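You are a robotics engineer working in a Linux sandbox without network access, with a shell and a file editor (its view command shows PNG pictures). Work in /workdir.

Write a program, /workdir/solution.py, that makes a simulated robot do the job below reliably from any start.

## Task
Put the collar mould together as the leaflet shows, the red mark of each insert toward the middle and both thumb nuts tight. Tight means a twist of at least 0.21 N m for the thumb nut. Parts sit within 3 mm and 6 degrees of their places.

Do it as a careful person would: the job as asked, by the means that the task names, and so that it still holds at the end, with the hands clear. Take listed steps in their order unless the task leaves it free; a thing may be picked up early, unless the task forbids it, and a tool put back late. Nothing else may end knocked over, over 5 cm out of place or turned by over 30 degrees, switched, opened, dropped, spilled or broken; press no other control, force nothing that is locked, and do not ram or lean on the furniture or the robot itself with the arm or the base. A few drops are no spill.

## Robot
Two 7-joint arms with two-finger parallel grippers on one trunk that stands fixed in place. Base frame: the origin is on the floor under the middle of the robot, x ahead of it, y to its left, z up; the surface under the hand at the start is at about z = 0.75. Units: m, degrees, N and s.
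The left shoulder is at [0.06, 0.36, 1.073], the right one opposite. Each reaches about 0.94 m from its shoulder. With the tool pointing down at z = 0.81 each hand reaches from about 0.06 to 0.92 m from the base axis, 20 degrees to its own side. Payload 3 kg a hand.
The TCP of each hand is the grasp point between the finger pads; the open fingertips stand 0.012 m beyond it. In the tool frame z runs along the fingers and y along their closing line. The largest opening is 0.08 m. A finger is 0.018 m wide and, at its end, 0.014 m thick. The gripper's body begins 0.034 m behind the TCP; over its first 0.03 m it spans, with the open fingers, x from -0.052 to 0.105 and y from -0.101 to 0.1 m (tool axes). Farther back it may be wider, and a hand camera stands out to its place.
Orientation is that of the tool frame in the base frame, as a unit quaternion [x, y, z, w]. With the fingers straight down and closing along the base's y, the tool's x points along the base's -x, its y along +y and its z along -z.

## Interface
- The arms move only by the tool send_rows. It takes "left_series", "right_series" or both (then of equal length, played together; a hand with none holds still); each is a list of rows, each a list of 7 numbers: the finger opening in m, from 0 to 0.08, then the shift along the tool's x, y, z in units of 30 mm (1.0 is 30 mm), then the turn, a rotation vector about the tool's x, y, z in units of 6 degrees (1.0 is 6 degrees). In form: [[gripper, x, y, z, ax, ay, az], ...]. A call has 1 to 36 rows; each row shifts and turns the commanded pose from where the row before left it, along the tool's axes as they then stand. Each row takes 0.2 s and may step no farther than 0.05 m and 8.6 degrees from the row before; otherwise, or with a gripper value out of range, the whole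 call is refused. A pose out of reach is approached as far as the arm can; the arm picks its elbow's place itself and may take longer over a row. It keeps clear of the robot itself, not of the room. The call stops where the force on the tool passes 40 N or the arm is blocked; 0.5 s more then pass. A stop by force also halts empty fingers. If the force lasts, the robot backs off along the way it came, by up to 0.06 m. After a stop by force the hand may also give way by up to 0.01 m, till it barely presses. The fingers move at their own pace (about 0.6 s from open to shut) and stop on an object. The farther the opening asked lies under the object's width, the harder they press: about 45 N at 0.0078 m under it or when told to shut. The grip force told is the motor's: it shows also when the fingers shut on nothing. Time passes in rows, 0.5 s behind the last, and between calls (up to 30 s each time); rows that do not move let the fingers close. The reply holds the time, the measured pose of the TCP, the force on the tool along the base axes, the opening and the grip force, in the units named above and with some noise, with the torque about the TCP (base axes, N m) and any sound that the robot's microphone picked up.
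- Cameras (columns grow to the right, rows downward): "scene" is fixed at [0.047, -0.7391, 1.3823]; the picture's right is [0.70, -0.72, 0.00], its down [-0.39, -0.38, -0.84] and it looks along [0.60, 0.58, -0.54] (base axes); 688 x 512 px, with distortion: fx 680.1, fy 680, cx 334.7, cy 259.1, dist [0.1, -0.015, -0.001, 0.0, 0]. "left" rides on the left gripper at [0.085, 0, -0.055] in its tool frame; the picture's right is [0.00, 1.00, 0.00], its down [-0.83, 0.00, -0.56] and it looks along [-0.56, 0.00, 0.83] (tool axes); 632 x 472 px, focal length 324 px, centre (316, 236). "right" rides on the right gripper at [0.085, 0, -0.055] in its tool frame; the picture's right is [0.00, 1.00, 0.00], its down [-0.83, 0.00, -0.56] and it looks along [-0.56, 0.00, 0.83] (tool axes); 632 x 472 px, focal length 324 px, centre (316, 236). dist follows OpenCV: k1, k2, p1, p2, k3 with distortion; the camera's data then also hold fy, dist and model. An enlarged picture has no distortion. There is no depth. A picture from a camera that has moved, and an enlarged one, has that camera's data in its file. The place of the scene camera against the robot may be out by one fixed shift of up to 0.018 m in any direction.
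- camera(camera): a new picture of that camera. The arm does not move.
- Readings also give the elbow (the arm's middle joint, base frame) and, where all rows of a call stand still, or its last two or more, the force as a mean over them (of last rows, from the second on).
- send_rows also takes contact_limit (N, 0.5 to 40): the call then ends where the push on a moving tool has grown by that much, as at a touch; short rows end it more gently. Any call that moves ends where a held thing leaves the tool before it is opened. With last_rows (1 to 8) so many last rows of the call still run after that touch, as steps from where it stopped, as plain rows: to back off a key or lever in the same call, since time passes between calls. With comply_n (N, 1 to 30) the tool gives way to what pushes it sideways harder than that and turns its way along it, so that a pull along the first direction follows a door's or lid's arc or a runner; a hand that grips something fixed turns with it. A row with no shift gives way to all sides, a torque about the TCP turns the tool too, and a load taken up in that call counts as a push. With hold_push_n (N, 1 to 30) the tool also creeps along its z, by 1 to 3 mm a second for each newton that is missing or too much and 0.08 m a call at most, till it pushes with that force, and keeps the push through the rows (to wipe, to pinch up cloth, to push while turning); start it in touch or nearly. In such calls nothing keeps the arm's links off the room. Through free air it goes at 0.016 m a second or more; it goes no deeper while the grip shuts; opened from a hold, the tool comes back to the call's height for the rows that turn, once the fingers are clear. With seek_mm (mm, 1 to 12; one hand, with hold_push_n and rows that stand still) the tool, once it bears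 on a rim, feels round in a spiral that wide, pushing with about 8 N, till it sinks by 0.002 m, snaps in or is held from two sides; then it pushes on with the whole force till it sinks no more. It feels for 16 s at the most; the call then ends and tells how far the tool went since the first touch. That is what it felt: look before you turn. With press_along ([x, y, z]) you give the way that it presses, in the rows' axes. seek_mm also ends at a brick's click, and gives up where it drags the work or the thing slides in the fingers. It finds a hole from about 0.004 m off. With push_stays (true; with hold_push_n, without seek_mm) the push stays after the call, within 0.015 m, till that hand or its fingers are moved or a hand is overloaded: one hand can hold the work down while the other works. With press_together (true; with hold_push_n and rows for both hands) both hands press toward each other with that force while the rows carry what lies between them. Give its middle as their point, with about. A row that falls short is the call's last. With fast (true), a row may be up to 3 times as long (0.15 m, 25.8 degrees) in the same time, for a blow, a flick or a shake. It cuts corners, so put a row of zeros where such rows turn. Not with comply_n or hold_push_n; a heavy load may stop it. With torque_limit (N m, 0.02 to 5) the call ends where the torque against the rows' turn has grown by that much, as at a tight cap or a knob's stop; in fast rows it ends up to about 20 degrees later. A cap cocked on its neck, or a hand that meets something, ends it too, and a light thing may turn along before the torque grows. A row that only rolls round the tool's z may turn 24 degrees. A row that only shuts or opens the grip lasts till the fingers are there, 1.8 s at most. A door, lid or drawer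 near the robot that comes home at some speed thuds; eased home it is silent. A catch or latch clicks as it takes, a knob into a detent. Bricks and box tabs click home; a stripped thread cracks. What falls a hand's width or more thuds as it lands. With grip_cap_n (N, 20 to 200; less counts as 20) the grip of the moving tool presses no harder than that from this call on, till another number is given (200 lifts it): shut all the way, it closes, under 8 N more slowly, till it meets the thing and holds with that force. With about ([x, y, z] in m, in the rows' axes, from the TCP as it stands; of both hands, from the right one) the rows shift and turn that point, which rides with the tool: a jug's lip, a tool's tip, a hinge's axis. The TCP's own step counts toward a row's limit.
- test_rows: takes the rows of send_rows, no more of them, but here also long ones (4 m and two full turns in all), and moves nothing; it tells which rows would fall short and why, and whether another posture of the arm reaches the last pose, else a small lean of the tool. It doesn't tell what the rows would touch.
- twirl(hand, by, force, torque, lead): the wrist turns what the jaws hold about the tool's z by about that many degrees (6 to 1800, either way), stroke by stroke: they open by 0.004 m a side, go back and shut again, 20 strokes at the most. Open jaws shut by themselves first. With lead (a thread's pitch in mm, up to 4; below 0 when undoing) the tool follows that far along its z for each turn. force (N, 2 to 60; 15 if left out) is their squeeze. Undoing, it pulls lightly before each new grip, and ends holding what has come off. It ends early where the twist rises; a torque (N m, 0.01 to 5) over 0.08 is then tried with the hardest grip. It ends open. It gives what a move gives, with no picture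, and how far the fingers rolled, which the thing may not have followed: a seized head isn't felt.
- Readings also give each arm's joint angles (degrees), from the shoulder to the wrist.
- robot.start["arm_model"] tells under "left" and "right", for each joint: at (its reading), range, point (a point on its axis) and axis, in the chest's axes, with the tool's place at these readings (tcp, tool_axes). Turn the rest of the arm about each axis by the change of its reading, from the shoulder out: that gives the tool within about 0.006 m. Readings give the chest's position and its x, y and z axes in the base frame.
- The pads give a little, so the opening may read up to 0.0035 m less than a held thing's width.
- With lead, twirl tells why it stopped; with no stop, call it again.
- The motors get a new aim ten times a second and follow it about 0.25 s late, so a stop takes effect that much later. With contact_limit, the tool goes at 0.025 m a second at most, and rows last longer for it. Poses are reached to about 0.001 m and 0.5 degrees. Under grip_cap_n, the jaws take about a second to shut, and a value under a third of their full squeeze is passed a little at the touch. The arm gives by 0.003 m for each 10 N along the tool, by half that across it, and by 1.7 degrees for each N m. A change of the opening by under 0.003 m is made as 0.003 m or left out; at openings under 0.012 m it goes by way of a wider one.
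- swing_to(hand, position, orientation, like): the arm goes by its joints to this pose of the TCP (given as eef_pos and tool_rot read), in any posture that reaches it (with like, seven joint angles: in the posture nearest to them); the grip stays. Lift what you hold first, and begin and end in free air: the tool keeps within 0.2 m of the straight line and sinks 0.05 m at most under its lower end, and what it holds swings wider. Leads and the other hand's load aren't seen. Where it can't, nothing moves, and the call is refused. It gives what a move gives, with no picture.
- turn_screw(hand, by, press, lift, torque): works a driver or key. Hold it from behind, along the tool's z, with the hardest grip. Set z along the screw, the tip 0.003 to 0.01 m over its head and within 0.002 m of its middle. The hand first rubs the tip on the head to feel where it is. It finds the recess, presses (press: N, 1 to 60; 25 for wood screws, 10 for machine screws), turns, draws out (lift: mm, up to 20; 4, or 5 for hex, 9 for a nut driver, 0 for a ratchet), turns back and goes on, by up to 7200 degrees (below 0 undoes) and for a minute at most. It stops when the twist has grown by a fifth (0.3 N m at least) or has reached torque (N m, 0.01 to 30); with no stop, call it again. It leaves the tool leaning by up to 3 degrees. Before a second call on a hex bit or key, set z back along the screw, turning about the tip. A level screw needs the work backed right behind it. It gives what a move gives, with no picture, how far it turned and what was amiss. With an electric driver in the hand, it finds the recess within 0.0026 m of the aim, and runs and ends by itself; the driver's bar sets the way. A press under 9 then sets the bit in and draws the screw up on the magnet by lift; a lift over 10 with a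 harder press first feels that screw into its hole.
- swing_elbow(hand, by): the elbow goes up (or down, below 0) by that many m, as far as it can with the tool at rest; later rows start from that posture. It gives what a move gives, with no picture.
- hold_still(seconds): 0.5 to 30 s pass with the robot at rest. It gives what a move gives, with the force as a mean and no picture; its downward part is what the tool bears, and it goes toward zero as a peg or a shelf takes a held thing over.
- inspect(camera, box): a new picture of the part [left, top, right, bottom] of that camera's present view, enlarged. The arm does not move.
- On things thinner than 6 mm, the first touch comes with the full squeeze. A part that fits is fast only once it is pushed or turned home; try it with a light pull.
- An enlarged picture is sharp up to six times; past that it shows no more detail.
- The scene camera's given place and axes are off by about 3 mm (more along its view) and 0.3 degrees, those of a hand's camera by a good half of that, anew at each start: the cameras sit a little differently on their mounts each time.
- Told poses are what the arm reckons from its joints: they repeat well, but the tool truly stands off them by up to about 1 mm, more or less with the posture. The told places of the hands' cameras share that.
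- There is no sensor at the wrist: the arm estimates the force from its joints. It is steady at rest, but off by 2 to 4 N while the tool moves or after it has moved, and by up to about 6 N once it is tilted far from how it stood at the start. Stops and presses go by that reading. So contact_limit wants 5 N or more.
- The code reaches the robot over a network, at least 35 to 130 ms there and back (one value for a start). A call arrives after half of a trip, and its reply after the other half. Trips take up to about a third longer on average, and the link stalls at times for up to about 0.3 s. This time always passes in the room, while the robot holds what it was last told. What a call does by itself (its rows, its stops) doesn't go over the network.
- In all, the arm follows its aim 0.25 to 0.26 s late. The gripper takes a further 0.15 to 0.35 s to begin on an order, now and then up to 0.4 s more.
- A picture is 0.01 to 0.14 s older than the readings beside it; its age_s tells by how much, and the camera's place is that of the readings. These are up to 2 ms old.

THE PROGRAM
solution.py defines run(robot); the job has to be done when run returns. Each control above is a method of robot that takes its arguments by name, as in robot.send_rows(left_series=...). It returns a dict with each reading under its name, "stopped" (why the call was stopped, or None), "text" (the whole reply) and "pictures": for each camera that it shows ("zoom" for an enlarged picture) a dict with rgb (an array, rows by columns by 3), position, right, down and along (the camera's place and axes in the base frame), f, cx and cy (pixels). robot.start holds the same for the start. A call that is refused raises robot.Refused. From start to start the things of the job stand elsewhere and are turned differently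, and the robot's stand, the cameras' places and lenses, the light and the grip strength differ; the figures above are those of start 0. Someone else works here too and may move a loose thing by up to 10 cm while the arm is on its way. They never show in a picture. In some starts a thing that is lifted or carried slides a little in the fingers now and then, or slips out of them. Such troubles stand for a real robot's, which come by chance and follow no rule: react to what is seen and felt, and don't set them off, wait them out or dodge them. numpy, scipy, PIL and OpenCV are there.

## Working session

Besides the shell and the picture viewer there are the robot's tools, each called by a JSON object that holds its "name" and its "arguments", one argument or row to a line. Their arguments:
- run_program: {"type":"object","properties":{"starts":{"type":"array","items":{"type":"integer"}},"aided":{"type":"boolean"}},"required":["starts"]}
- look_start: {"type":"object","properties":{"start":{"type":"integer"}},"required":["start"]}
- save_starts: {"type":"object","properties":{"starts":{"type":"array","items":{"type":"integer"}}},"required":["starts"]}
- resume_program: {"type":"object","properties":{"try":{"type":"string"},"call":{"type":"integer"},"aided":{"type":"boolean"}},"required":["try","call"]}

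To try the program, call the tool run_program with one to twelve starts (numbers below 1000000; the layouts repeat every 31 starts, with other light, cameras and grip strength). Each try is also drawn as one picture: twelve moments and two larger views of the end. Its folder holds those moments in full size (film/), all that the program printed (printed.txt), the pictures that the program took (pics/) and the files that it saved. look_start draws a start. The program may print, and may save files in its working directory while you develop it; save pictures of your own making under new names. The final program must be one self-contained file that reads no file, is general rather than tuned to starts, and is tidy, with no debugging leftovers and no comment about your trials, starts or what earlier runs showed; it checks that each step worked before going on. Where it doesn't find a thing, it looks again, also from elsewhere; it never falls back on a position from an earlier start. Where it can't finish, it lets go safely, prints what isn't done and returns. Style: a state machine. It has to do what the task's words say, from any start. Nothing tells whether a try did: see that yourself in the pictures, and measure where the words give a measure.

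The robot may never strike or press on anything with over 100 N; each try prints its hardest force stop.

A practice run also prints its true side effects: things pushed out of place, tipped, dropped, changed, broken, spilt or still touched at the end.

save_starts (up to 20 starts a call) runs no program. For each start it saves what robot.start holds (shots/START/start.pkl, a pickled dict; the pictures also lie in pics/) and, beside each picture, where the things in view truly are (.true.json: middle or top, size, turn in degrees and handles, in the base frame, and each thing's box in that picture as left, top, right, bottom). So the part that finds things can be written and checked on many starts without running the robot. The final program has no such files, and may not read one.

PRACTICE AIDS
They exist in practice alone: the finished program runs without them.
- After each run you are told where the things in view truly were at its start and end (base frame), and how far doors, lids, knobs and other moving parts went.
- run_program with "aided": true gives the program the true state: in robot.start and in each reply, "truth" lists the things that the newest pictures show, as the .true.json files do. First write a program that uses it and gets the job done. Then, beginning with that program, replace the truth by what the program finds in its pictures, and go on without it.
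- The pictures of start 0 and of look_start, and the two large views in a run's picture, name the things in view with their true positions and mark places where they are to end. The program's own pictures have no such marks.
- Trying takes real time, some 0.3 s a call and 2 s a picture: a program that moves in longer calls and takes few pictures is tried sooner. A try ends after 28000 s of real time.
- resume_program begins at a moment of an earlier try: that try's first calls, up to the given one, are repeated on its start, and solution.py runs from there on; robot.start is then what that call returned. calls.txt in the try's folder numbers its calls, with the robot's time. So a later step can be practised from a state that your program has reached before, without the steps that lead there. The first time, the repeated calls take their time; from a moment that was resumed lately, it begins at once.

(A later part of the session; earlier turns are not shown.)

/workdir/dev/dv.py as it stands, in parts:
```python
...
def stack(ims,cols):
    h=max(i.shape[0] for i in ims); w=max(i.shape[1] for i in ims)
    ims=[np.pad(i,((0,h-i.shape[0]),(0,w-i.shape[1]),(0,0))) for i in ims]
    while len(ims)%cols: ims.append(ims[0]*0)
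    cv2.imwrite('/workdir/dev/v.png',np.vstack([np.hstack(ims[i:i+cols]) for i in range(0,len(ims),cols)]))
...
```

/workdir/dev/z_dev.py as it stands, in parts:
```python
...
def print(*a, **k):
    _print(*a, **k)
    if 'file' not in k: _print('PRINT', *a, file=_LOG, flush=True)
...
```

{"name": "run_program", "arguments": {
  "starts": [1000,1001,1002,1003,1004,1005,1006,1007,1008,1009,1010,1011]
}}

```text
start 1000: the program ran to its end; ended at 608 s after 429 calls; force stops 0; side effects: none; picture: runs/049_start1000/film.png
truly, at the start (base frame, m): mould base middle [0.745, -0.02, 0.785], turned -163.0 degrees; cavity insert middle [0.752, 0.147, 0.763], turned 174.0 degrees; core pin middle [0.818, -0.245, 0.774], turned -84.0 degrees; guide pin middle [0.647, -0.31, 0.77], turned -71.0 degrees; cavity insert middle [0.821, 0.366, 0.763], turned -131.0 degrees; core pin middle [0.822, -0.284, 0.774], turned -84.0 degrees; guide pin middle [0.746, -0.321, 0.77], turned 62.0 degrees; cover plate middle [0.654, 0.236, 0.756], turned -94.0 degrees; sprue bush middle [0.807, -0.171, 0.761], turned 30.0 degrees; thumb nut middle [0.754, -0.174, 0.759], turned 23.0 degrees; thumb nut middle [0.68, -0.232, 0.759], turned -18.0 degrees
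truly, at the end (base frame, m): mould base middle [0.709, -0.045, 0.785], turned -108.0 degrees; core pin middle [0.72, -0.01, 0.786], turned -78.0 degrees; guide pin middle [0.687, -0.115, 0.786], turned -74.0 degrees; core pin middle [0.699, -0.079, 0.786], turned -78.0 degrees; guide pin middle [0.732, 0.026, 0.786], turned 59.0 degrees; cover plate middle [0.71, -0.045, 0.798], turned -108.0 degrees; sprue bush middle [0.71, -0.045, 0.804], turned 28.0 degrees; thumb nut middle [0.739, 0.049, 0.813], turned -84.0 degrees; thumb nut middle [0.679, -0.138, 0.813], turned -54.0 degrees; pin block middle [0.826, -0.329, 0.758], turned -84.0 degrees
the cavity insert is in its place
the cavity insert is in its place
the core pin is in its place
the core pin is in its place
the guide pin is in its place
the guide pin is in its place
the cover plate is in its place
the sprue bush is in its place
the thumb nut is in its place
the thumb nut is tight
the thumb nut is in its place
the thumb nut is tight
the mould is together and both nuts are tight

start 1001: the program ran to its end; ended at 938 s after 676 calls; force stops 0; side effects: none; picture: runs/049_start1001/film.png
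truly, at the start (base frame, m): mould base middle [0.708, 0.093, 0.785], turned -70.0 degrees; cavity insert middle [0.68, 0.306, 0.763], turned -5.0 degrees; core pin middle [0.68, -0.068, 0.774], turned -94.0 degrees; guide pin middle [0.751, -0.222, 0.77], turned 77.0 degrees; cavity insert middle [0.708, 0.437, 0.763], turned -87.0 degrees; core pin middle [0.677, -0.107, 0.774], turned -94.0 degrees; guide pin middle [0.535, -0.065, 0.77], turned -148.0 degrees; cover plate middle [0.555, 0.403, 0.756], turned -90.0 degrees; sprue bush middle [0.777, -0.181, 0.761], turned 133.0 degrees; thumb nut middle [0.572, 0.162, 0.759], turned 100.0 degrees; thumb nut middle [0.589, -0.106, 0.759], turned 5.0 degrees; pin block middle [0.674, -0.152, 0.758], turned -94.0 degrees
truly, at the end (base frame, m): mould base middle [0.681, 0.095, 0.785], turned -70.0 degrees; core pin middle [0.694, 0.061, 0.787], turned -85.0 degrees; guide pin middle [0.657, 0.164, 0.786], turned 82.0 degrees; cavity insert middle [0.694, 0.061, 0.779], turned 109.0 degrees; core pin middle [0.67, 0.129, 0.786], turned -86.0 degrees; guide pin middle [0.706, 0.025, 0.786], turned -143.0 degrees; cover plate middle [0.682, 0.094, 0.798], turned -71.0 degrees; sprue bush middle [0.682, 0.094, 0.804], turned 14.0 degrees; thumb nut middle [0.648, 0.187, 0.813], turned 85.0 degrees; thumb nut middle [0.714, 0.003, 0.813], turned -19.0 degrees; pin block middle [0.674, -0.152, 0.758], turned -94.0 degrees
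the cavity insert is in its place
the cavity insert is in its place
the core pin is in its place
the core pin is in its place
the guide pin is in its place
the guide pin is in its place
the cover plate is in its place
carry: the right hand did not get through: stopped in row 4 (right hand): the held thing left the tool; the commanded pose is now the measured one
carry: the right hand did not get through: stopped in row 1 (right hand): the held thing left the tool; the commanded pose is now the measured one
the sprue bush is not where it was
the sprue bush is askew
the sprue bush is in its place
the thumb nut is in its place
the thumb nut is tight
the thumb nut is in its place
the thumb nut is tight
the mould is together and both nuts are tight

start 1002: the program ran to its end; ended at 566 s after 397 calls; force stops 0; side effects: none; picture: runs/049_start1002/film.png
truly, at the start (base frame, m): mould base middle [0.798, 0.057, 0.785], turned -84.0 degrees; cavity insert middle [0.832, 0.324, 0.763], turned -14.0 degrees; core pin middle [0.805, -0.135, 0.774], turned -85.0 degrees; guide pin middle [0.834, -0.092, 0.77], turned -63.0 degrees; cavity insert middle [0.95, 0.415, 0.763], turned 99.0 degrees; core pin middle [0.809, -0.174, 0.774], turned -85.0 degrees; guide pin middle [0.746, -0.353, 0.77], turned -150.0 degrees; cover plate middle [0.646, 0.269, 0.756], turned 88.0 degrees; sprue bush middle [0.637, -0.256, 0.761], turned -168.0 degrees; thumb nut middle [0.664, 0.057, 0.759], turned 128.0 degrees; thumb nut middle [0.655, -0.181, 0.759], turned 85.0 degrees; pin block middle [0.813, -0.219, 0.758], turned -85.0 degrees
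truly, at the end (base frame, m): mould base middle [0.728, 0.007, 0.785], turned -111.0 degrees; cavity insert middle [0.715, -0.027, 0.779], turned 68.0 degrees; core pin middle [0.741, 0.04, 0.787], turned -85.0 degrees; guide pin middle [0.755, 0.075, 0.786], turned -55.0 degrees; cavity insert middle [0.741, 0.04, 0.779], turned -111.0 degrees; core pin middle [0.715, -0.027, 0.786], turned -79.0 degrees; cover plate middle [0.728, 0.006, 0.798], turned 68.0 degrees; sprue bush middle [0.728, 0.006, 0.804], turned -160.0 degrees; thumb nut middle [0.763, 0.098, 0.813], turned 99.0 degrees; thumb nut middle [0.692, -0.084, 0.813], turned 62.0 degrees; pin block middle [0.813, -0.219, 0.758], turned -85.0 degrees
the cavity insert is in its place
the cavity insert is in its place
the core pin is in its place
the core pin is in its place
the guide pin is in its place
the guide pin is in its place
the cover plate is in its place
the sprue bush is in its place
the thumb nut is in its place
the thumb nut is tight
the thumb nut is in its place
the thumb nut is tight
the mould is together and both nuts are tight

start 1003: the program ran to its end; ended at 567 s after 414 calls; force stops 0; side effects: none; picture: runs/049_start1003/film.png
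truly, at the start (base frame, m): mould base middle [0.808, 0.057, 0.785], turned -74.0 degrees; cavity insert middle [0.843, 0.239, 0.763], turned 49.0 degrees; core pin middle [0.674, -0.158, 0.774], turned -51.0 degrees; guide pin middle [0.836, -0.142, 0.77], turned -77.0 degrees; cavity insert middle [0.781, 0.481, 0.763], turned 15.0 degrees; core pin middle [0.699, -0.189, 0.774], turned -51.0 degrees; guide pin middle [0.652, 0.053, 0.77], turned -26.0 degrees; cover plate middle [0.677, 0.411, 0.756], turned -94.0 degrees; sprue bush middle [0.645, 0.008, 0.761], turned -83.0 degrees; thumb nut middle [0.868, -0.324, 0.759], turned 122.0 degrees; thumb nut middle [0.84, -0.415, 0.759], turned 120.0 degrees; pin block middle [0.727, -0.224, 0.758], turned -51.0 degrees
truly, at the end (base frame, m): mould base middle [0.737, 0.017, 0.785], turned -73.0 degrees; cavity insert middle [0.727, 0.052, 0.779], turned -73.0 degrees; core pin middle [0.748, -0.017, 0.786], turned -43.0 degrees; guide pin middle [0.716, 0.088, 0.786], turned -67.0 degrees; cavity insert middle [0.748, -0.017, 0.779], turned 107.0 degrees; core pin middle [0.727, 0.052, 0.786], turned -43.0 degrees; guide pin middle [0.759, -0.053, 0.786], turned 50.0 degrees; cover plate middle [0.737, 0.017, 0.798], turned -74.0 degrees; sprue bush middle [0.738, 0.017, 0.804], turned -111.0 degrees; thumb nut middle [0.709, 0.111, 0.813], turned 126.0 degrees; thumb nut middle [0.766, -0.077, 0.813], turned 94.0 degrees; pin block middle [0.727, -0.224, 0.758], turned -51.0 degrees
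the cavity insert is in its place
carry: the left hand did not get through: stopped in row 4 (left hand): the held thing left the tool; the commanded pose is now the measured one
the cavity insert is in its place
the core pin is in its place
the core pin is in its place
the guide pin is in its place
the guide pin is in its place
the cover plate is in its place
the sprue bush is in its place
the thumb nut is in its place
the thumb nut is tight
the thumb nut is in its place
the thumb nut is tight
the mould is together and both nuts are tight

start 1004: the program ran to its end; ended at 657 s after 471 calls; force stops 0; side effects: none; picture: runs/049_start1004/film.png
truly, at the start (base frame, m): mould base middle [0.66, 0.171, 0.785], turned 168.0 degrees; cavity insert middle [0.739, 0.302, 0.763], turned 155.0 degrees; core pin middle [0.673, -0.013, 0.774], turned -82.0 degrees; guide pin middle [0.53, -0.137, 0.77], turned 67.0 degrees; cavity insert middle [0.756, 0.379, 0.763], turned 178.0 degrees; core pin middle [0.678, -0.051, 0.774], turned -82.0 degrees; guide pin middle [0.563, 0.049, 0.77], turned -89.0 degrees; cover plate middle [0.567, 0.45, 0.756], turned -96.0 degrees; sprue bush middle [0.797, -0.149, 0.761], turned 13.0 degrees; thumb nut middle [0.643, 0.042, 0.759], turned -160.0 degrees; thumb nut middle [0.581, -0.268, 0.759], turned -144.0 degrees; pin block middle [0.684, -0.096, 0.758], turned -82.0 degrees
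truly, at the end (base frame, m): mould base middle [0.66, 0.171, 0.785], turned 168.0 degrees; core pin middle [0.695, 0.163, 0.786], turned -87.0 degrees; guide pin middle [0.587, 0.186, 0.786], turned 68.0 degrees; core pin middle [0.625, 0.178, 0.786], turned -87.0 degrees; guide pin middle [0.732, 0.156, 0.786], turned -86.0 degrees; cover plate middle [0.66, 0.171, 0.798], turned -12.0 degrees; sprue bush middle [0.66, 0.171, 0.804], turned 16.0 degrees; thumb nut middle [0.756, 0.151, 0.813], turned 176.0 degrees; thumb nut middle [0.564, 0.192, 0.813], turned -166.0 degrees; pin block middle [0.684, -0.096, 0.758], turned -82.0 degrees
the cavity insert is in its place
the cavity insert is in its place
the core pin is in its place
the core pin is in its place
the guide pin is in its place
carry: the left hand did not get through: stopped in row 4 (left hand): the held thing left the tool; the commanded pose is now the measured one
the guide pin is in its place
carry: the left hand did not get through: stopped in row 6 (left hand): the held thing left the tool; the commanded pose is now the measured one
the cover plate is in its place
the sprue bush is in its place
carry: the left hand did not get through: stopped in row 4 (left hand): the held thing left the tool; the commanded pose is now the measured one
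the thumb nut is in its place
the thumb nut is tight
the thumb nut is in its place
the thumb nut is tight
the mould is together and both nuts are tight

start 1005: the program ran to its end; ended at 532 s after 383 calls; force stops 0; side effects: none; picture: runs/049_start1005/film.png
truly, at the start (base frame, m): mould base middle [0.758, 0.067, 0.785], turned -95.0 degrees; cavity insert middle [0.764, 0.297, 0.763], turned 2.0 degrees; core pin middle [0.675, -0.151, 0.774], turned -72.0 degrees; guide pin middle [0.764, -0.369, 0.77], turned 5.0 degrees; cavity insert middle [0.791, 0.385, 0.763], turned 22.0 degrees; core pin middle [0.687, -0.188, 0.774], turned -72.0 degrees; guide pin middle [0.698, -0.401, 0.77], turned -90.0 degrees; cover plate middle [0.627, 0.196, 0.756], turned -94.0 degrees; sprue bush middle [0.801, -0.098, 0.761], turned -79.0 degrees; thumb nut middle [0.642, -0.02, 0.759], turned 64.0 degrees; thumb nut middle [0.587, -0.167, 0.759], turned 45.0 degrees; pin block middle [0.701, -0.231, 0.758], turned -72.0 degrees; leaflet middle [0.94, 0.081, 0.883], turned -91.0 degrees
truly, at the end (base frame, m): mould base middle [0.732, 0.029, 0.785], turned -95.0 degrees; core pin middle [0.729, -0.007, 0.786], turned -65.0 degrees; guide pin middle [0.726, -0.045, 0.786], turned 16.0 degrees; core pin middle [0.735, 0.065, 0.786], turned -79.0 degrees; guide pin middle [0.738, 0.103, 0.786], turned -80.0 degrees; cover plate middle [0.732, 0.029, 0.798], turned -95.0 degrees; sprue bush middle [0.732, 0.029, 0.804], turned -70.0 degrees; thumb nut middle [0.74, 0.127, 0.813], turned 35.0 degrees; thumb nut middle [0.724, -0.068, 0.813], turned 16.0 degrees; pin block middle [0.7, -0.231, 0.758], turned -72.0 degrees
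the cavity insert is in its place
the cavity insert is in its place
the core pin is in its place
the core pin is in its place
the guide pin is in its place
the guide pin is in its place
the cover plate is in its place
the sprue bush is in its place
the thumb nut is in its place
the thumb nut is tight
the thumb nut is in its place
the thumb nut is tight
the mould is together and both nuts are tight

start 1006: the program ran to its end; ended at 596 s after 435 calls; force stops 0; side effects: none; picture: runs/049_start1006/film.png
truly, at the start (base frame, m): mould base middle [0.645, -0.043, 0.785], turned -13.0 degrees; cavity insert middle [0.736, 0.171, 0.763], turned -32.0 degrees; core pin middle [0.654, -0.194, 0.774], turned -116.0 degrees; guide pin middle [0.751, -0.315, 0.77], turned 5.0 degrees; cavity insert middle [0.804, 0.299, 0.763], turned 28.0 degrees; core pin middle [0.637, -0.229, 0.774], turned -116.0 degrees; guide pin middle [0.797, -0.282, 0.77], turned -150.0 degrees; cover plate middle [0.572, 0.212, 0.756], turned -84.0 degrees; sprue bush middle [0.685, -0.402, 0.761], turned -164.0 degrees; thumb nut middle [0.613, -0.427, 0.759], turned 129.0 degrees; thumb nut middle [0.767, -0.453, 0.759], turned -150.0 degrees; pin block middle [0.618, -0.27, 0.758], turned -116.0 degrees; leaflet middle [0.902, -0.026, 0.883], turned -93.0 degrees
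truly, at the end (base frame, m): mould base middle [0.645, -0.043, 0.785], turned -13.0 degrees; cavity insert middle [0.68, -0.051, 0.779], turned 167.0 degrees; core pin middle [0.68, -0.051, 0.786], turned -147.0 degrees; guide pin middle [0.717, -0.06, 0.786], turned 6.0 degrees; cavity insert middle [0.61, -0.034, 0.779], turned -13.0 degrees; core pin middle [0.61, -0.034, 0.786], turned -118.0 degrees; guide pin middle [0.573, -0.026, 0.786], turned -163.0 degrees; cover plate middle [0.645, -0.043, 0.798], turned -14.0 degrees; sprue bush middle [0.645, -0.043, 0.804], turned -161.0 degrees; thumb nut middle [0.74, -0.066, 0.813], turned 102.0 degrees; thumb nut middle [0.55, -0.021, 0.813], turned -176.0 degrees; pin block middle [0.617, -0.27, 0.758], turned -115.0 degrees
carry: the left hand did not get through: stopped in row 6 (left hand): the held thing left the tool; the commanded pose is now the measured one
the cavity insert is in its place
the cavity insert is in its place
the core pin is in its place
the core pin is in its place
the guide pin is in its place
the guide pin is in its place
the cover plate is in its place
the sprue bush is in its place
carry: the right hand did not get through: stopped in row 4 (right hand): the held thing left the tool; the commanded pose is now the measured one
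the thumb nut is in its place
the thumb nut is tight
the thumb nut is in its place
the thumb nut is tight
the mould is together and both nuts are tight

start 1007: the program ran to its end; ended at 600 s after 451 calls; force stops 0; side effects: none; picture: runs/049_start1007/film.png
truly, at the start (base frame, m): mould base middle [0.599, 0.031, 0.785], turned 6.0 degrees; cavity insert middle [0.689, 0.14, 0.763], turned -96.0 degrees; core pin middle [0.492, -0.099, 0.774], turned -76.0 degrees; guide pin middle [0.719, -0.072, 0.77], turned 113.0 degrees; cavity insert middle [0.687, 0.328, 0.763], turned 91.0 degrees; core pin middle [0.502, -0.137, 0.774], turned -76.0 degrees; guide pin middle [0.689, -0.143, 0.77], turned 3.0 degrees; cover plate middle [0.575, 0.253, 0.756], turned -95.0 degrees; sprue bush middle [0.662, -0.061, 0.761], turned -136.0 degrees; thumb nut middle [0.734, -0.229, 0.759], turned 106.0 degrees; thumb nut middle [0.635, -0.26, 0.759], turned 170.0 degrees; pin block middle [0.513, -0.181, 0.758], turned -76.0 degrees; leaflet middle [0.854, 0.054, 0.883], turned -93.0 degrees
truly, at the end (base frame, m): mould base middle [0.599, 0.03, 0.785], turned 5.0 degrees; cavity insert middle [0.635, 0.034, 0.779], turned -175.0 degrees; core pin middle [0.564, 0.027, 0.786], turned -69.0 degrees; guide pin middle [0.673, 0.037, 0.786], turned 133.0 degrees; cavity insert middle [0.564, 0.027, 0.779], turned 5.0 degrees; core pin middle [0.636, 0.034, 0.786], turned -69.0 degrees; guide pin middle [0.526, 0.023, 0.786], turned -6.0 degrees; cover plate middle [0.6, 0.03, 0.798], turned -175.0 degrees; sprue bush middle [0.6, 0.03, 0.804], turned -146.0 degrees; thumb nut middle [0.697, 0.04, 0.813], turned -102.0 degrees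; thumb nut middle [0.502, 0.021, 0.813], turned 148.0 degrees; pin block middle [0.513, -0.181, 0.758], turned -76.0 degrees
the cavity insert is in its place
the cavity insert is in its place
the core pin is in its place
the core pin is in its place
the guide pin is in its place
the guide pin is in its place
the cover plate is in its place
the sprue bush is in its place
carry: the right hand did not get through: stopped in row 1 (right hand): the held thing left the tool; the commanded pose is now the measured one
the thumb nut is in its place
the thumb nut is tight
the thumb nut is not where it was
the thumb nut is in its place
the thumb nut is tight
the mould is together and both nuts are tight

start 1008: the program ran to its end; ended at 618 s after 455 calls; force stops 0; side effects: none; picture: runs/049_start1008/film.png
truly, at the start (base frame, m): mould base middle [0.758, 0.018, 0.785], turned 158.0 degrees; cavity insert middle [0.835, 0.208, 0.763], turned 145.0 degrees; core pin middle [0.817, -0.175, 0.774], turned -113.0 degrees; guide pin middle [0.626, -0.124, 0.77], turned 126.0 degrees; cavity insert middle [0.879, 0.453, 0.763], turned 85.0 degrees; core pin middle [0.802, -0.211, 0.774], turned -113.0 degrees; guide pin middle [0.681, -0.157, 0.77], turned 22.0 degrees; cover plate middle [0.667, 0.305, 0.756], turned 114.0 degrees; sprue bush middle [0.693, -0.107, 0.761], turned 143.0 degrees; thumb nut middle [0.794, -0.12, 0.759], turned 5.0 degrees; thumb nut middle [0.656, -0.289, 0.759], turned 15.0 degrees; pin block middle [0.784, -0.253, 0.758], turned -113.0 degrees
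truly, at the end (base frame, m): mould base middle [0.712, -0.021, 0.785], turned 136.0 degrees; cavity insert middle [0.738, -0.046, 0.779], turned 136.0 degrees; core pin middle [0.686, 0.004, 0.786], turned -103.0 degrees; guide pin middle [0.766, -0.073, 0.786], turned 127.0 degrees; cavity insert middle [0.686, 0.004, 0.779], turned -44.0 degrees; core pin middle [0.738, -0.046, 0.786], turned -119.0 degrees; guide pin middle [0.659, 0.029, 0.786], turned 9.0 degrees; cover plate middle [0.712, -0.022, 0.798], turned 136.0 degrees; sprue bush middle [0.712, -0.022, 0.804], turned -171.0 degrees; thumb nut middle [0.641, 0.046, 0.813], turned -23.0 degrees; thumb nut middle [0.783, -0.089, 0.813], turned -12.0 degrees; pin block middle [0.784, -0.253, 0.758], turned -113.0 degrees
the cavity insert is in its place
the cavity insert is in its place
the core pin is in its place
the core pin is in its place
the guide pin is in its place
the guide pin is in its place
the cover plate is in its place
the sprue bush is in its place
the thumb nut is in its place
the thumb nut is tight
the thumb nut is in its place
the thumb nut is tight
the mould is together and both nuts are tight

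start 1009: the program ran to its end; ended at 628 s after 447 calls; force stops 0; side effects: none; picture: runs/049_start1009/film.png
truly, at the start (base frame, m): mould base middle [0.712, 0.054, 0.785], turned 81.0 degrees; cavity insert middle [0.816, 0.34, 0.763], turned 52.0 degrees; core pin middle [0.63, -0.116, 0.774], turned -114.0 degrees; guide pin middle [0.875, -0.168, 0.77], turned 101.0 degrees; cavity insert middle [0.691, 0.373, 0.763], turned -96.0 degrees; core pin middle [0.614, -0.151, 0.774], turned -114.0 degrees; guide pin middle [0.683, -0.273, 0.77], turned 64.0 degrees; cover plate middle [0.56, 0.266, 0.756], turned -94.0 degrees; sprue bush middle [0.698, -0.397, 0.761], turned -161.0 degrees; thumb nut middle [0.553, 0.004, 0.759], turned -9.0 degrees; thumb nut middle [0.845, -0.212, 0.759], turned 25.0 degrees; pin block middle [0.596, -0.193, 0.758], turned -114.0 degrees; leaflet middle [0.909, 0.074, 0.883], turned -90.0 degrees
truly, at the end (base frame, m): mould base middle [0.712, 0.054, 0.785], turned 81.0 degrees; core pin middle [0.717, 0.089, 0.786], turned -114.0 degrees; guide pin middle [0.723, 0.127, 0.786], turned -12.0 degrees; core pin middle [0.706, 0.019, 0.786], turned -114.0 degrees; guide pin middle [0.701, -0.019, 0.786], turned 71.0 degrees; cover plate middle [0.712, 0.054, 0.798], turned -98.0 degrees; sprue bush middle [0.713, 0.054, 0.804], turned -155.0 degrees; thumb nut middle [0.697, -0.043, 0.813], turned -48.0 degrees; thumb nut middle [0.727, 0.151, 0.813], turned -12.0 degrees; pin block middle [0.596, -0.193, 0.758], turned -114.0 degrees
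carry: the left hand did not get through: stopped in row 3 (left hand): the held thing left the tool; the commanded pose is now the measured one
the cavity insert is in its place
the cavity insert is in its place
the core pin is in its place
the core pin is in its place
the guide pin is in its place
the guide pin is in its place
the cover plate is in its place
the sprue bush is in its place
the thumb nut is in its place
the thumb nut is tight
the thumb nut is in its place
the thumb nut is tight
the mould is together and both nuts are tight

start 1010: the program ran to its end; ended at 767 s after 553 calls; force stops 0; side effects: none; picture: runs/049_start1010/film.png
truly, at the start (base frame, m): mould base middle [0.643, 0.062, 0.785], turned 50.0 degrees; cavity insert middle [0.74, 0.316, 0.763], turned -72.0 degrees; core pin middle [0.693, -0.144, 0.774], turned -88.0 degrees; guide pin middle [0.589, -0.091, 0.77], turned -17.0 degrees; cavity insert middle [0.704, 0.43, 0.763], turned -72.0 degrees; core pin middle [0.694, -0.183, 0.774], turned -88.0 degrees; guide pin middle [0.844, -0.274, 0.77], turned 113.0 degrees; cover plate middle [0.566, 0.324, 0.756], turned -102.0 degrees; sprue bush middle [0.649, -0.374, 0.761], turned 13.0 degrees; thumb nut middle [0.539, -0.108, 0.759], turned -94.0 degrees; thumb nut middle [0.609, -0.212, 0.759], turned 32.0 degrees; pin block middle [0.696, -0.228, 0.758], turned -88.0 degrees; leaflet middle [0.896, 0.046, 0.883], turned -86.0 degrees
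truly, at the end (base frame, m): mould base middle [0.655, 0.024, 0.785], turned 50.0 degrees; core pin middle [0.632, -0.004, 0.786], turned -85.0 degrees; guide pin middle [0.608, -0.033, 0.786], turned -27.0 degrees; cavity insert middle [0.678, 0.052, 0.779], turned -129.0 degrees; core pin middle [0.678, 0.052, 0.786], turned -84.0 degrees; guide pin middle [0.702, 0.081, 0.786], turned 133.0 degrees; cover plate middle [0.656, 0.025, 0.798], turned -130.0 degrees; sprue bush middle [0.656, 0.024, 0.804], turned 18.0 degrees; thumb nut middle [0.718, 0.1, 0.813], turned -163.0 degrees; thumb nut middle [0.593, -0.051, 0.813], turned 9.0 degrees; pin block middle [0.696, -0.228, 0.758], turned -88.0 degrees
carry: the left hand did not get through: stopped in row 3 (left hand): the held thing left the tool; the commanded pose is now the measured one
the cavity insert is in its place
the cavity insert is in its place
the core pin is in its place
the core pin is in its place
the guide pin is in its place
the guide pin is in its place
carry: the left hand did not get through: stopped in row 6 (left hand): the held thing left the tool; the commanded pose is now the measured one
the cover plate is in its place
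the sprue bush is in its place
the thumb nut is in its place
the thumb nut is tight
carry: the left hand did not get through: stopped in row 4 (left hand): the held thing left the tool; the commanded pose is now the measured one
the thumb nut is not where it was
the thumb nut is in its place
the thumb nut is tight
the mould is together and both nuts are tight

start 1011: the program ran to its end; ended at 628 s after 425 calls; force stops 0; side effects: none; picture: runs/049_start1011/film.png
truly, at the start (base frame, m): mould base middle [0.691, -0.045, 0.785], turned -152.0 degrees; cavity insert middle [0.801, 0.109, 0.763], turned -102.0 degrees; core pin middle [0.735, -0.222, 0.774], turned -90.0 degrees; guide pin middle [0.627, -0.406, 0.77], turned -109.0 degrees; cavity insert middle [0.789, 0.218, 0.763], turned -26.0 degrees; core pin middle [0.735, -0.261, 0.774], turned -90.0 degrees; guide pin middle [0.68, -0.296, 0.77], turned -24.0 degrees; cover plate middle [0.664, 0.293, 0.756], turned -115.0 degrees; sprue bush middle [0.831, -0.238, 0.761], turned -100.0 degrees; thumb nut middle [0.577, -0.194, 0.759], turned -102.0 degrees; thumb nut middle [0.865, -0.376, 0.759], turned 140.0 degrees
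truly, at the end (base frame, m): mould base middle [0.679, -0.04, 0.785], turned -129.0 degrees; cavity insert middle [0.702, -0.012, 0.779], turned -129.0 degrees; core pin middle [0.657, -0.068, 0.786], turned -84.0 degrees; guide pin middle [0.633, -0.098, 0.786], turned -102.0 degrees; cavity insert middle [0.657, -0.068, 0.779], turned 50.0 degrees; core pin middle [0.702, -0.012, 0.787], turned -83.0 degrees; guide pin middle [0.726, 0.017, 0.786], turned -19.0 degrees; cover plate middle [0.68, -0.041, 0.798], turned -129.0 degrees; sprue bush middle [0.679, -0.041, 0.804], turned -94.0 degrees; thumb nut middle [0.618, -0.116, 0.813], turned -128.0 degrees; thumb nut middle [0.741, 0.036, 0.813], turned 125.0 degrees; pin block middle [0.735, -0.306, 0.758], turned -90.0 degrees
the cavity insert is in its place
the cavity insert is in its place
the core pin is in its place
the core pin is in its place
the guide pin is in its place
the guide pin is in its place
the cover plate is in its place
the sprue bush is in its place
the thumb nut is in its place
the thumb nut is tight
the thumb nut is in its place
the thumb nut is tight
the mould is together and both nuts are tight
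```

View /workdir/runs/049_start1000/film.png

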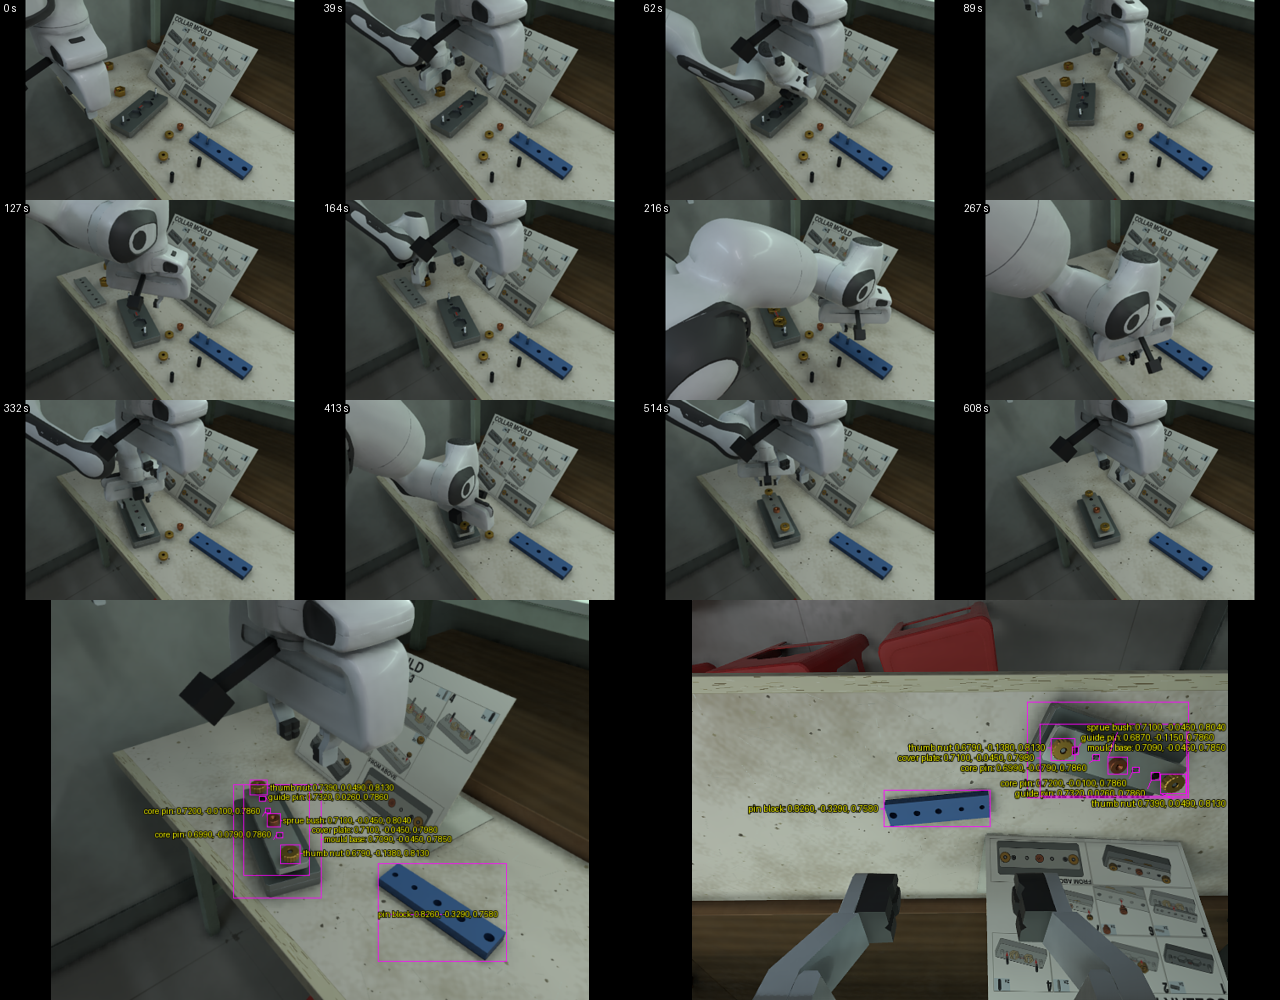

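```bash
cd /workdir; ls runs/049_start1000 runs/049_start1000/film; ls runs/049_start1000/pics | wc -l; ls runs/049_start1000/pics | tail -5; tail -12 runs/049_start1000/calls.txt | cut -c1-260; cat dev/tw2.py
```

```text
runs/049_start1000:
calls.txt
film
film.png
pics
printed.txt
solution.py

runs/049_start1000/film:
00_0s.png
01_39s.png
02_62s.png
03_89s.png
04_127s.png
05_164s.png
06_216s.png
07_267s.png
08_332s.png
09_413s.png
10_514s.png
11_608s.png
180
436_zoom.png
469_left.json
469_left.png
470_zoom.json
470_zoom.png
418 591.9 s send_rows
419 593.7 s send_rows
420 594.9 s send_rows
421 598.0 s send_rows
422 600.6 s send_rows
423 601.6 s send_rows
424 603.0 s send_rows
425 604.1 s hold_still
426 604.2 s camera
427 604.3 s inspect
428 606.3 s send_rows
429 607.7 s send_rows
import pickle,glob,sys,re
import numpy as np
for pat in sys.argv[1:]:
  for d in sorted(glob.glob(f'/workdir/runs/{pat}*/')):
    S=pickle.load(open(d+'sh.pkl','rb')); seq=[]
    g=max(int(x) for x in re.findall(r' o30\.\d g(\d+)',open(d+'log.txt').read()) or [0])
    for s in S[::1]:
        if s[0] in('check','take_nut','tighten'):
            ts=[t for t in s[5] if t['name']=='thumb nut' and np.hypot(t['centre'][0]*1000-s[2][0,3],t['centre'][1]*1000-s[2][1,3])<45 and t['centre'][2]>0.8]
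            if ts: 
                e=(s[0],ts[0]['yaw'],ts[0]['centre'][2])
                if not seq or seq[-1]!=e: seq.append(e)
    out=[];y0=None
    for st,y,z in seq:
        if st=='check': y0=y
        elif st=='take_nut' and y0 is not None and y!=y0 and z>0.819: out.append('(moved %d)'%(y-y0))
        elif st=='tighten' and y0 is not None: out.append('%d'%((y-y0+180)%360-180))
    print(d.split('/')[-2],'g',g,' '.join(out))
```

```bash
cd /workdir; cat runs/049_start1000/pics/469_left.json | head -c 900; echo; cat > dev/chk.py <<'E'
import sys,glob,json,re
import numpy as np,cv2
def rect(f,base,z,s=2.6):
    j=json.load(open(f)); im=cv2.imread(f[:-4]+'png')
    x,y,yaw=base; c,si=np.cos(np.radians(yaw)),np.sin(np.radians(yaw))
    u,v=np.meshgrid(np.arange(-125,125,1/s),np.arange(42,-42,-1/s))
    P=np.stack([x+(c*u-si*v)/1000,y+(si*u+c*v)/1000,0*u+z],-1)-np.array(j['position'])
    d=P@np.array(j['along']); U=j['cx']+j['f']*(P@np.array(j['right']))/d; V=j['cy']+j['f']*(P@np.array(j['down']))/d
    return cv2.remap(im,U.astype('f4'),V.astype('f4'),cv2.INTER_CUBIC),u,v,np.array(j['position'])
def sheet(run,bases):
    rows=[]
    for s,base in bases.items():
        fs=[f for f in sorted(glob.glob(f'/workdir/runs/{run}_start{s}/pics/*.json'),key=lambda f:int(f.split('/')[-1].split('_')[0])) if 'zoom' not in f and 'scene' not in f]
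        best=(-1,None)
        for f in fs:
            im,u,v,p=rect(f,base,0.792); h=cv2.cvtColor(im,cv2.COLOR_BGR2HSV)
            br=(h[...,0]>12)&(h[...,0]<35)&(h[...,1]>110)
            sc=min(br[(np.hypot(u-x,v)<22)&(np.hypot(u-x,v)>12)].mean() for x in (-36.3,36.3))-0.8*abs(p[2]-.9)
            if sc>best[0]: best=(sc,im)
        last=rect(fs[-1],base,0.804)[0]
        row=np.hstack([best[1],last]); row=np.clip(row*(150/np.percentile(row,80)),0,255).astype('u1')
        cv2.putText(row,str(s),(4,18),0,.6,(0,255,255),2); rows.append(row)
    for k in range(0,len(rows),6): cv2.imwrite(f'/workdir/dev/chk{k//6}.png',np.vstack(rows[k:k+6]))
E
cd dev; python - <<'E'
from chk import *
sheet('049',{1000:(.709,-.045,-108),1001:(.681,.095,-70),1002:(.728,.007,-111),1003:(.737,.017,-73),1004:(.66,.171,168),1005:(.732,.029,-95),1006:(.645,-.043,-13),1007:(.599,.03,5),1008:(.712,-.021,136),1009:(.712,.054,81),1010:(.655,.024,50),1011:(.679,-.04,-129)})
E
```

```text
{"position": [0.6708, -0.0007, 0.9208], "right": [-0.5927, 0.8054, -0.0004], "down": [0.6657, 0.4902, 0.5627], "along": [0.4533, 0.3332, -0.8267], "f": 323.7, "cx": 316.0, "cy": 236.0, "age_s": 0.043}
```

View /workdir/dev/chk0.png

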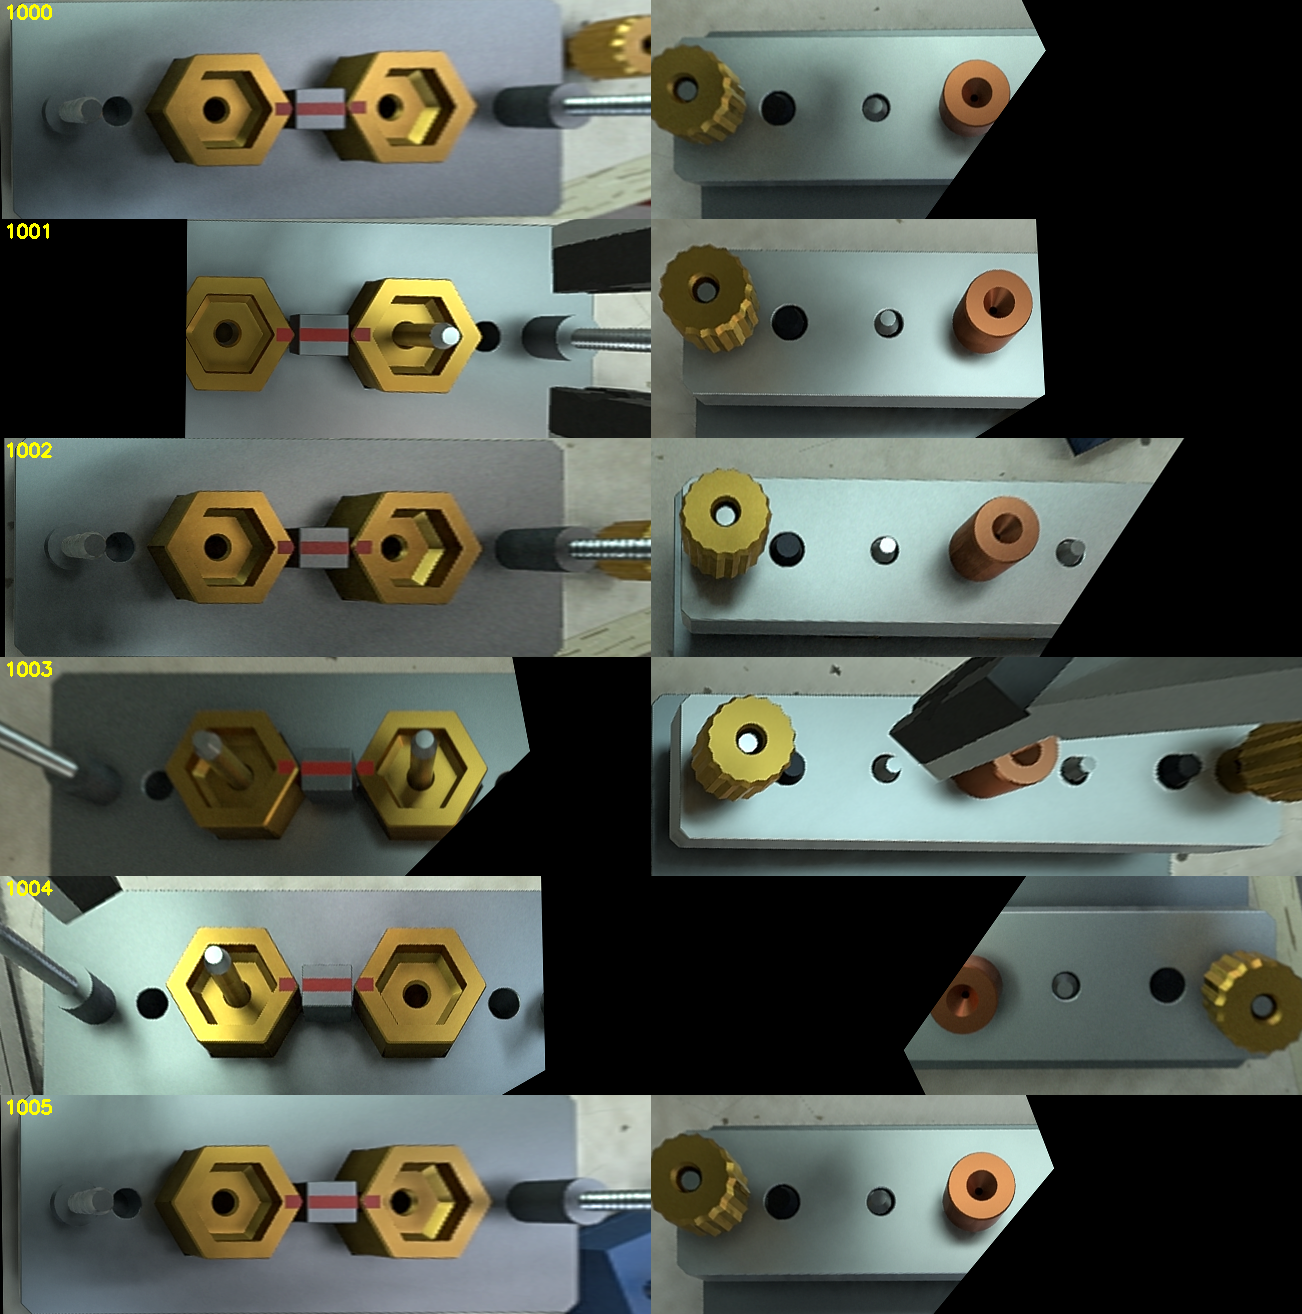

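View /workdir/dev/chk1.png

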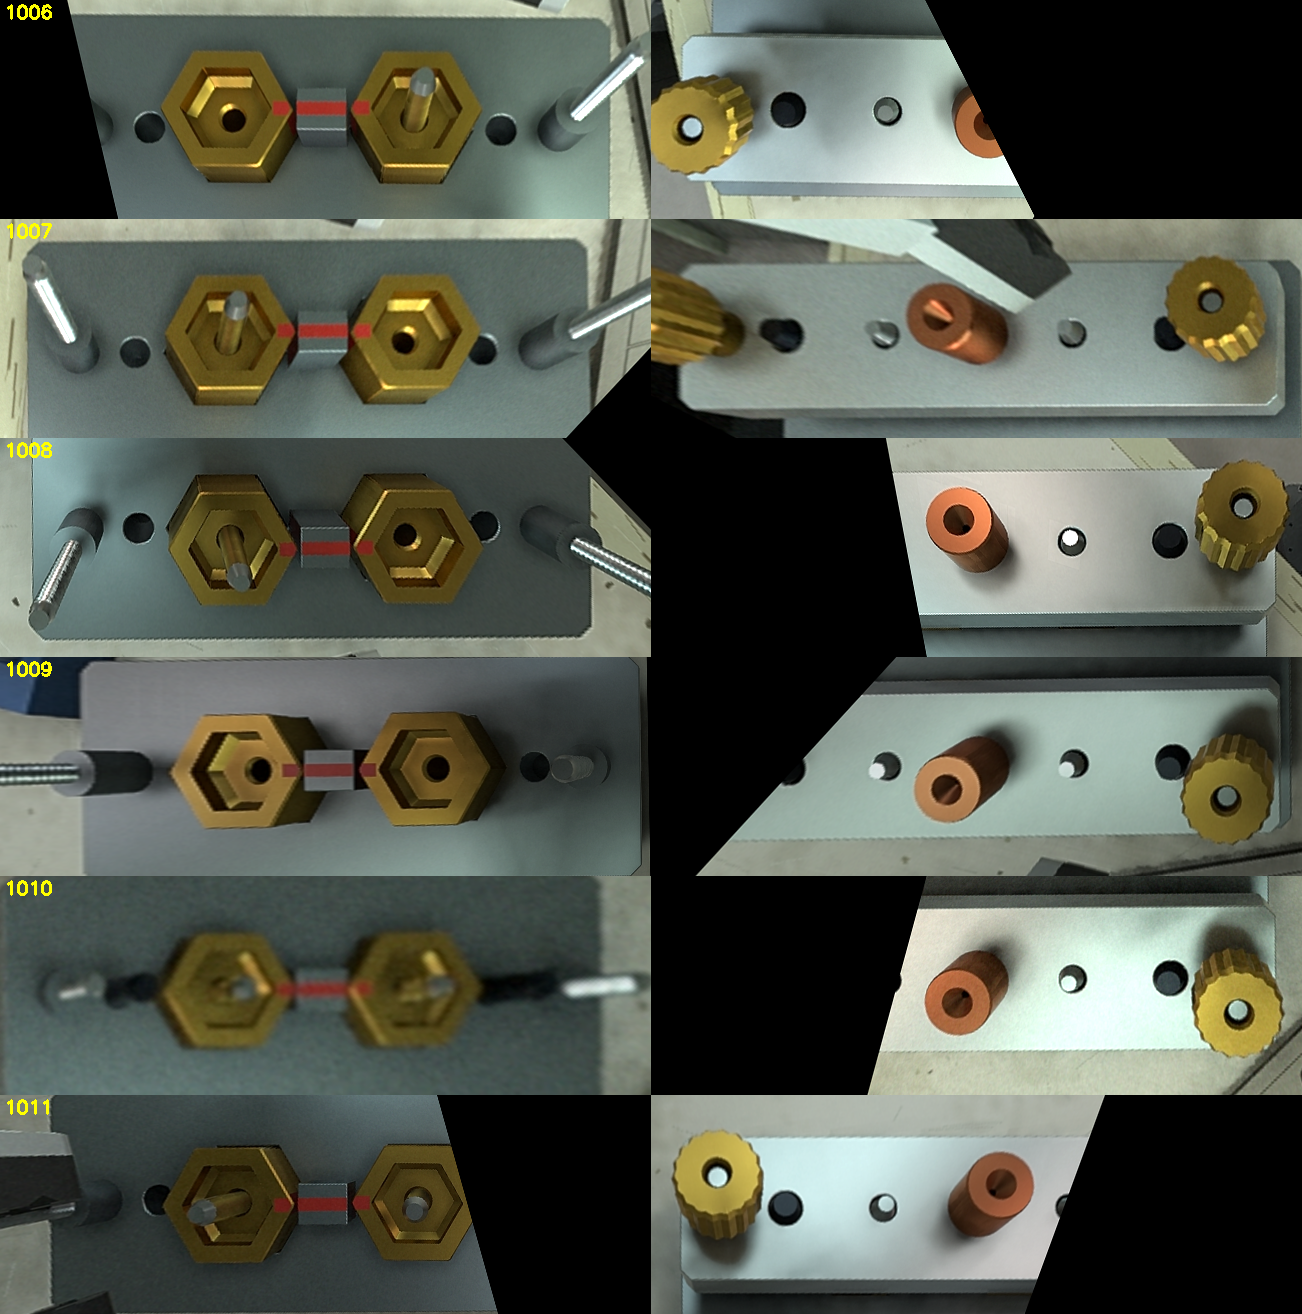

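```bash
cd /workdir/dev; cat > nuts.py <<'E'
import glob,json
import numpy as np
def wrap(a): return (a+180)%360-180
def nuts(run,s,start,end):
    fs=sorted(glob.glob(f'/workdir/runs/{run}_start{s}/pics/*.json'),key=lambda f:int(f.split('/')[-1].split('_')[0]))
    Z=[]
    for a,b in zip(fs,fs[1:]):
        if 'zoom' in b and 'zoom' not in a:
            j,k=json.load(open(a)),json.load(open(b))
            ray=np.array(k['along'])+np.array(k['right'])*(316-k['cx'])/k['f']+np.array(k['down'])*(236-k['cy'])/k['f']
            import cv2; h,w=cv2.imread(b[:-4]+'png').shape[:2]
            ray=np.array(k['along'])+np.array(k['right'])*(w/2-k['cx'])/k['f']+np.array(k['down'])*(h/2-k['cy'])/k['f']
            Z.append((np.array(k['position']),ray/np.linalg.norm(ray),np.degrees(np.arctan2(j['right'][1],j['right'][0]))))
    def near(i,p,r): 
        d=np.array(p)-Z[i][0]; return np.linalg.norm(d-(d@Z[i][1])*Z[i][1])<r
    out=[]
    for x,y,yaw in start:
        hit=[i for i in range(len(Z)-3) if near(i,(x,y,.763),.008) and Z[i][0][2]<.9]
        if not hit: out.append('moved'); continue
        i=hit[-1]
        e=[e for e in end if near(i+2,(e[0],e[1],.826),.012)]
        out.append('%d'%wrap(e[0][2]-(yaw+Z[i+2][2]-Z[i][2])) if e else 'dropped/relaid')
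    print(s,out)
E
python - <<'E'
from nuts import *
D={1000:([(.754,-.174,23),(.68,-.232,-18)],[(.739,.049,-84),(.679,-.138,-54)]),
1001:([(.572,.162,100),(.589,-.106,5)],[(.648,.187,85),(.714,.003,-19)]),
1002:([(.664,.057,128),(.655,-.181,85)],[(.763,.098,99),(.692,-.084,62)]),
1003:([(.868,-.324,122),(.84,-.415,120)],[(.709,.111,126),(.766,-.077,94)]),
1004:([(.643,.042,-160),(.581,-.268,-144)],[(.756,.151,176),(.564,.192,-166)]),
1005:([(.642,-.02,64),(.587,-.167,45)],[(.74,.127,35),(.724,-.068,16)]),
1006:([(.613,-.427,129),(.767,-.453,-150)],[(.74,-.066,102),(.55,-.021,-176)]),
1007:([(.734,-.229,106),(.635,-.26,170)],[(.697,.04,-102),(.502,.021,148)]),
1008:([(.794,-.12,5),(.656,-.289,15)],[(.641,.046,-23),(.783,-.089,-12)]),
1009:([(.553,.004,-9),(.845,-.212,25)],[(.697,-.043,-48),(.727,.151,-12)]),
1010:([(.539,-.108,-94),(.609,-.212,32)],[(.718,.1,-163),(.593,-.051,9)]),
1011:([(.577,-.194,-102),(.865,-.376,140)],[(.618,-.116,-128),(.741,.036,125)])}
for s,(a,b) in D.items(): nuts('049',s,a,b)
E
```

```text
1000 ['-29', '-32']
1001 ['-18', '-28']
1002 ['-22', '-31']
1003 ['-27', '-26']
1004 ['38', '-25']
1005 ['-23', '-24']
1006 ['114', '-27']
1007 ['-148', '-27']
1008 ['dropped/relaid', '-28']
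1009 ['-30', '-28']
1010 ['dropped/relaid', '-28']
1011 ['-32', '-21']
```

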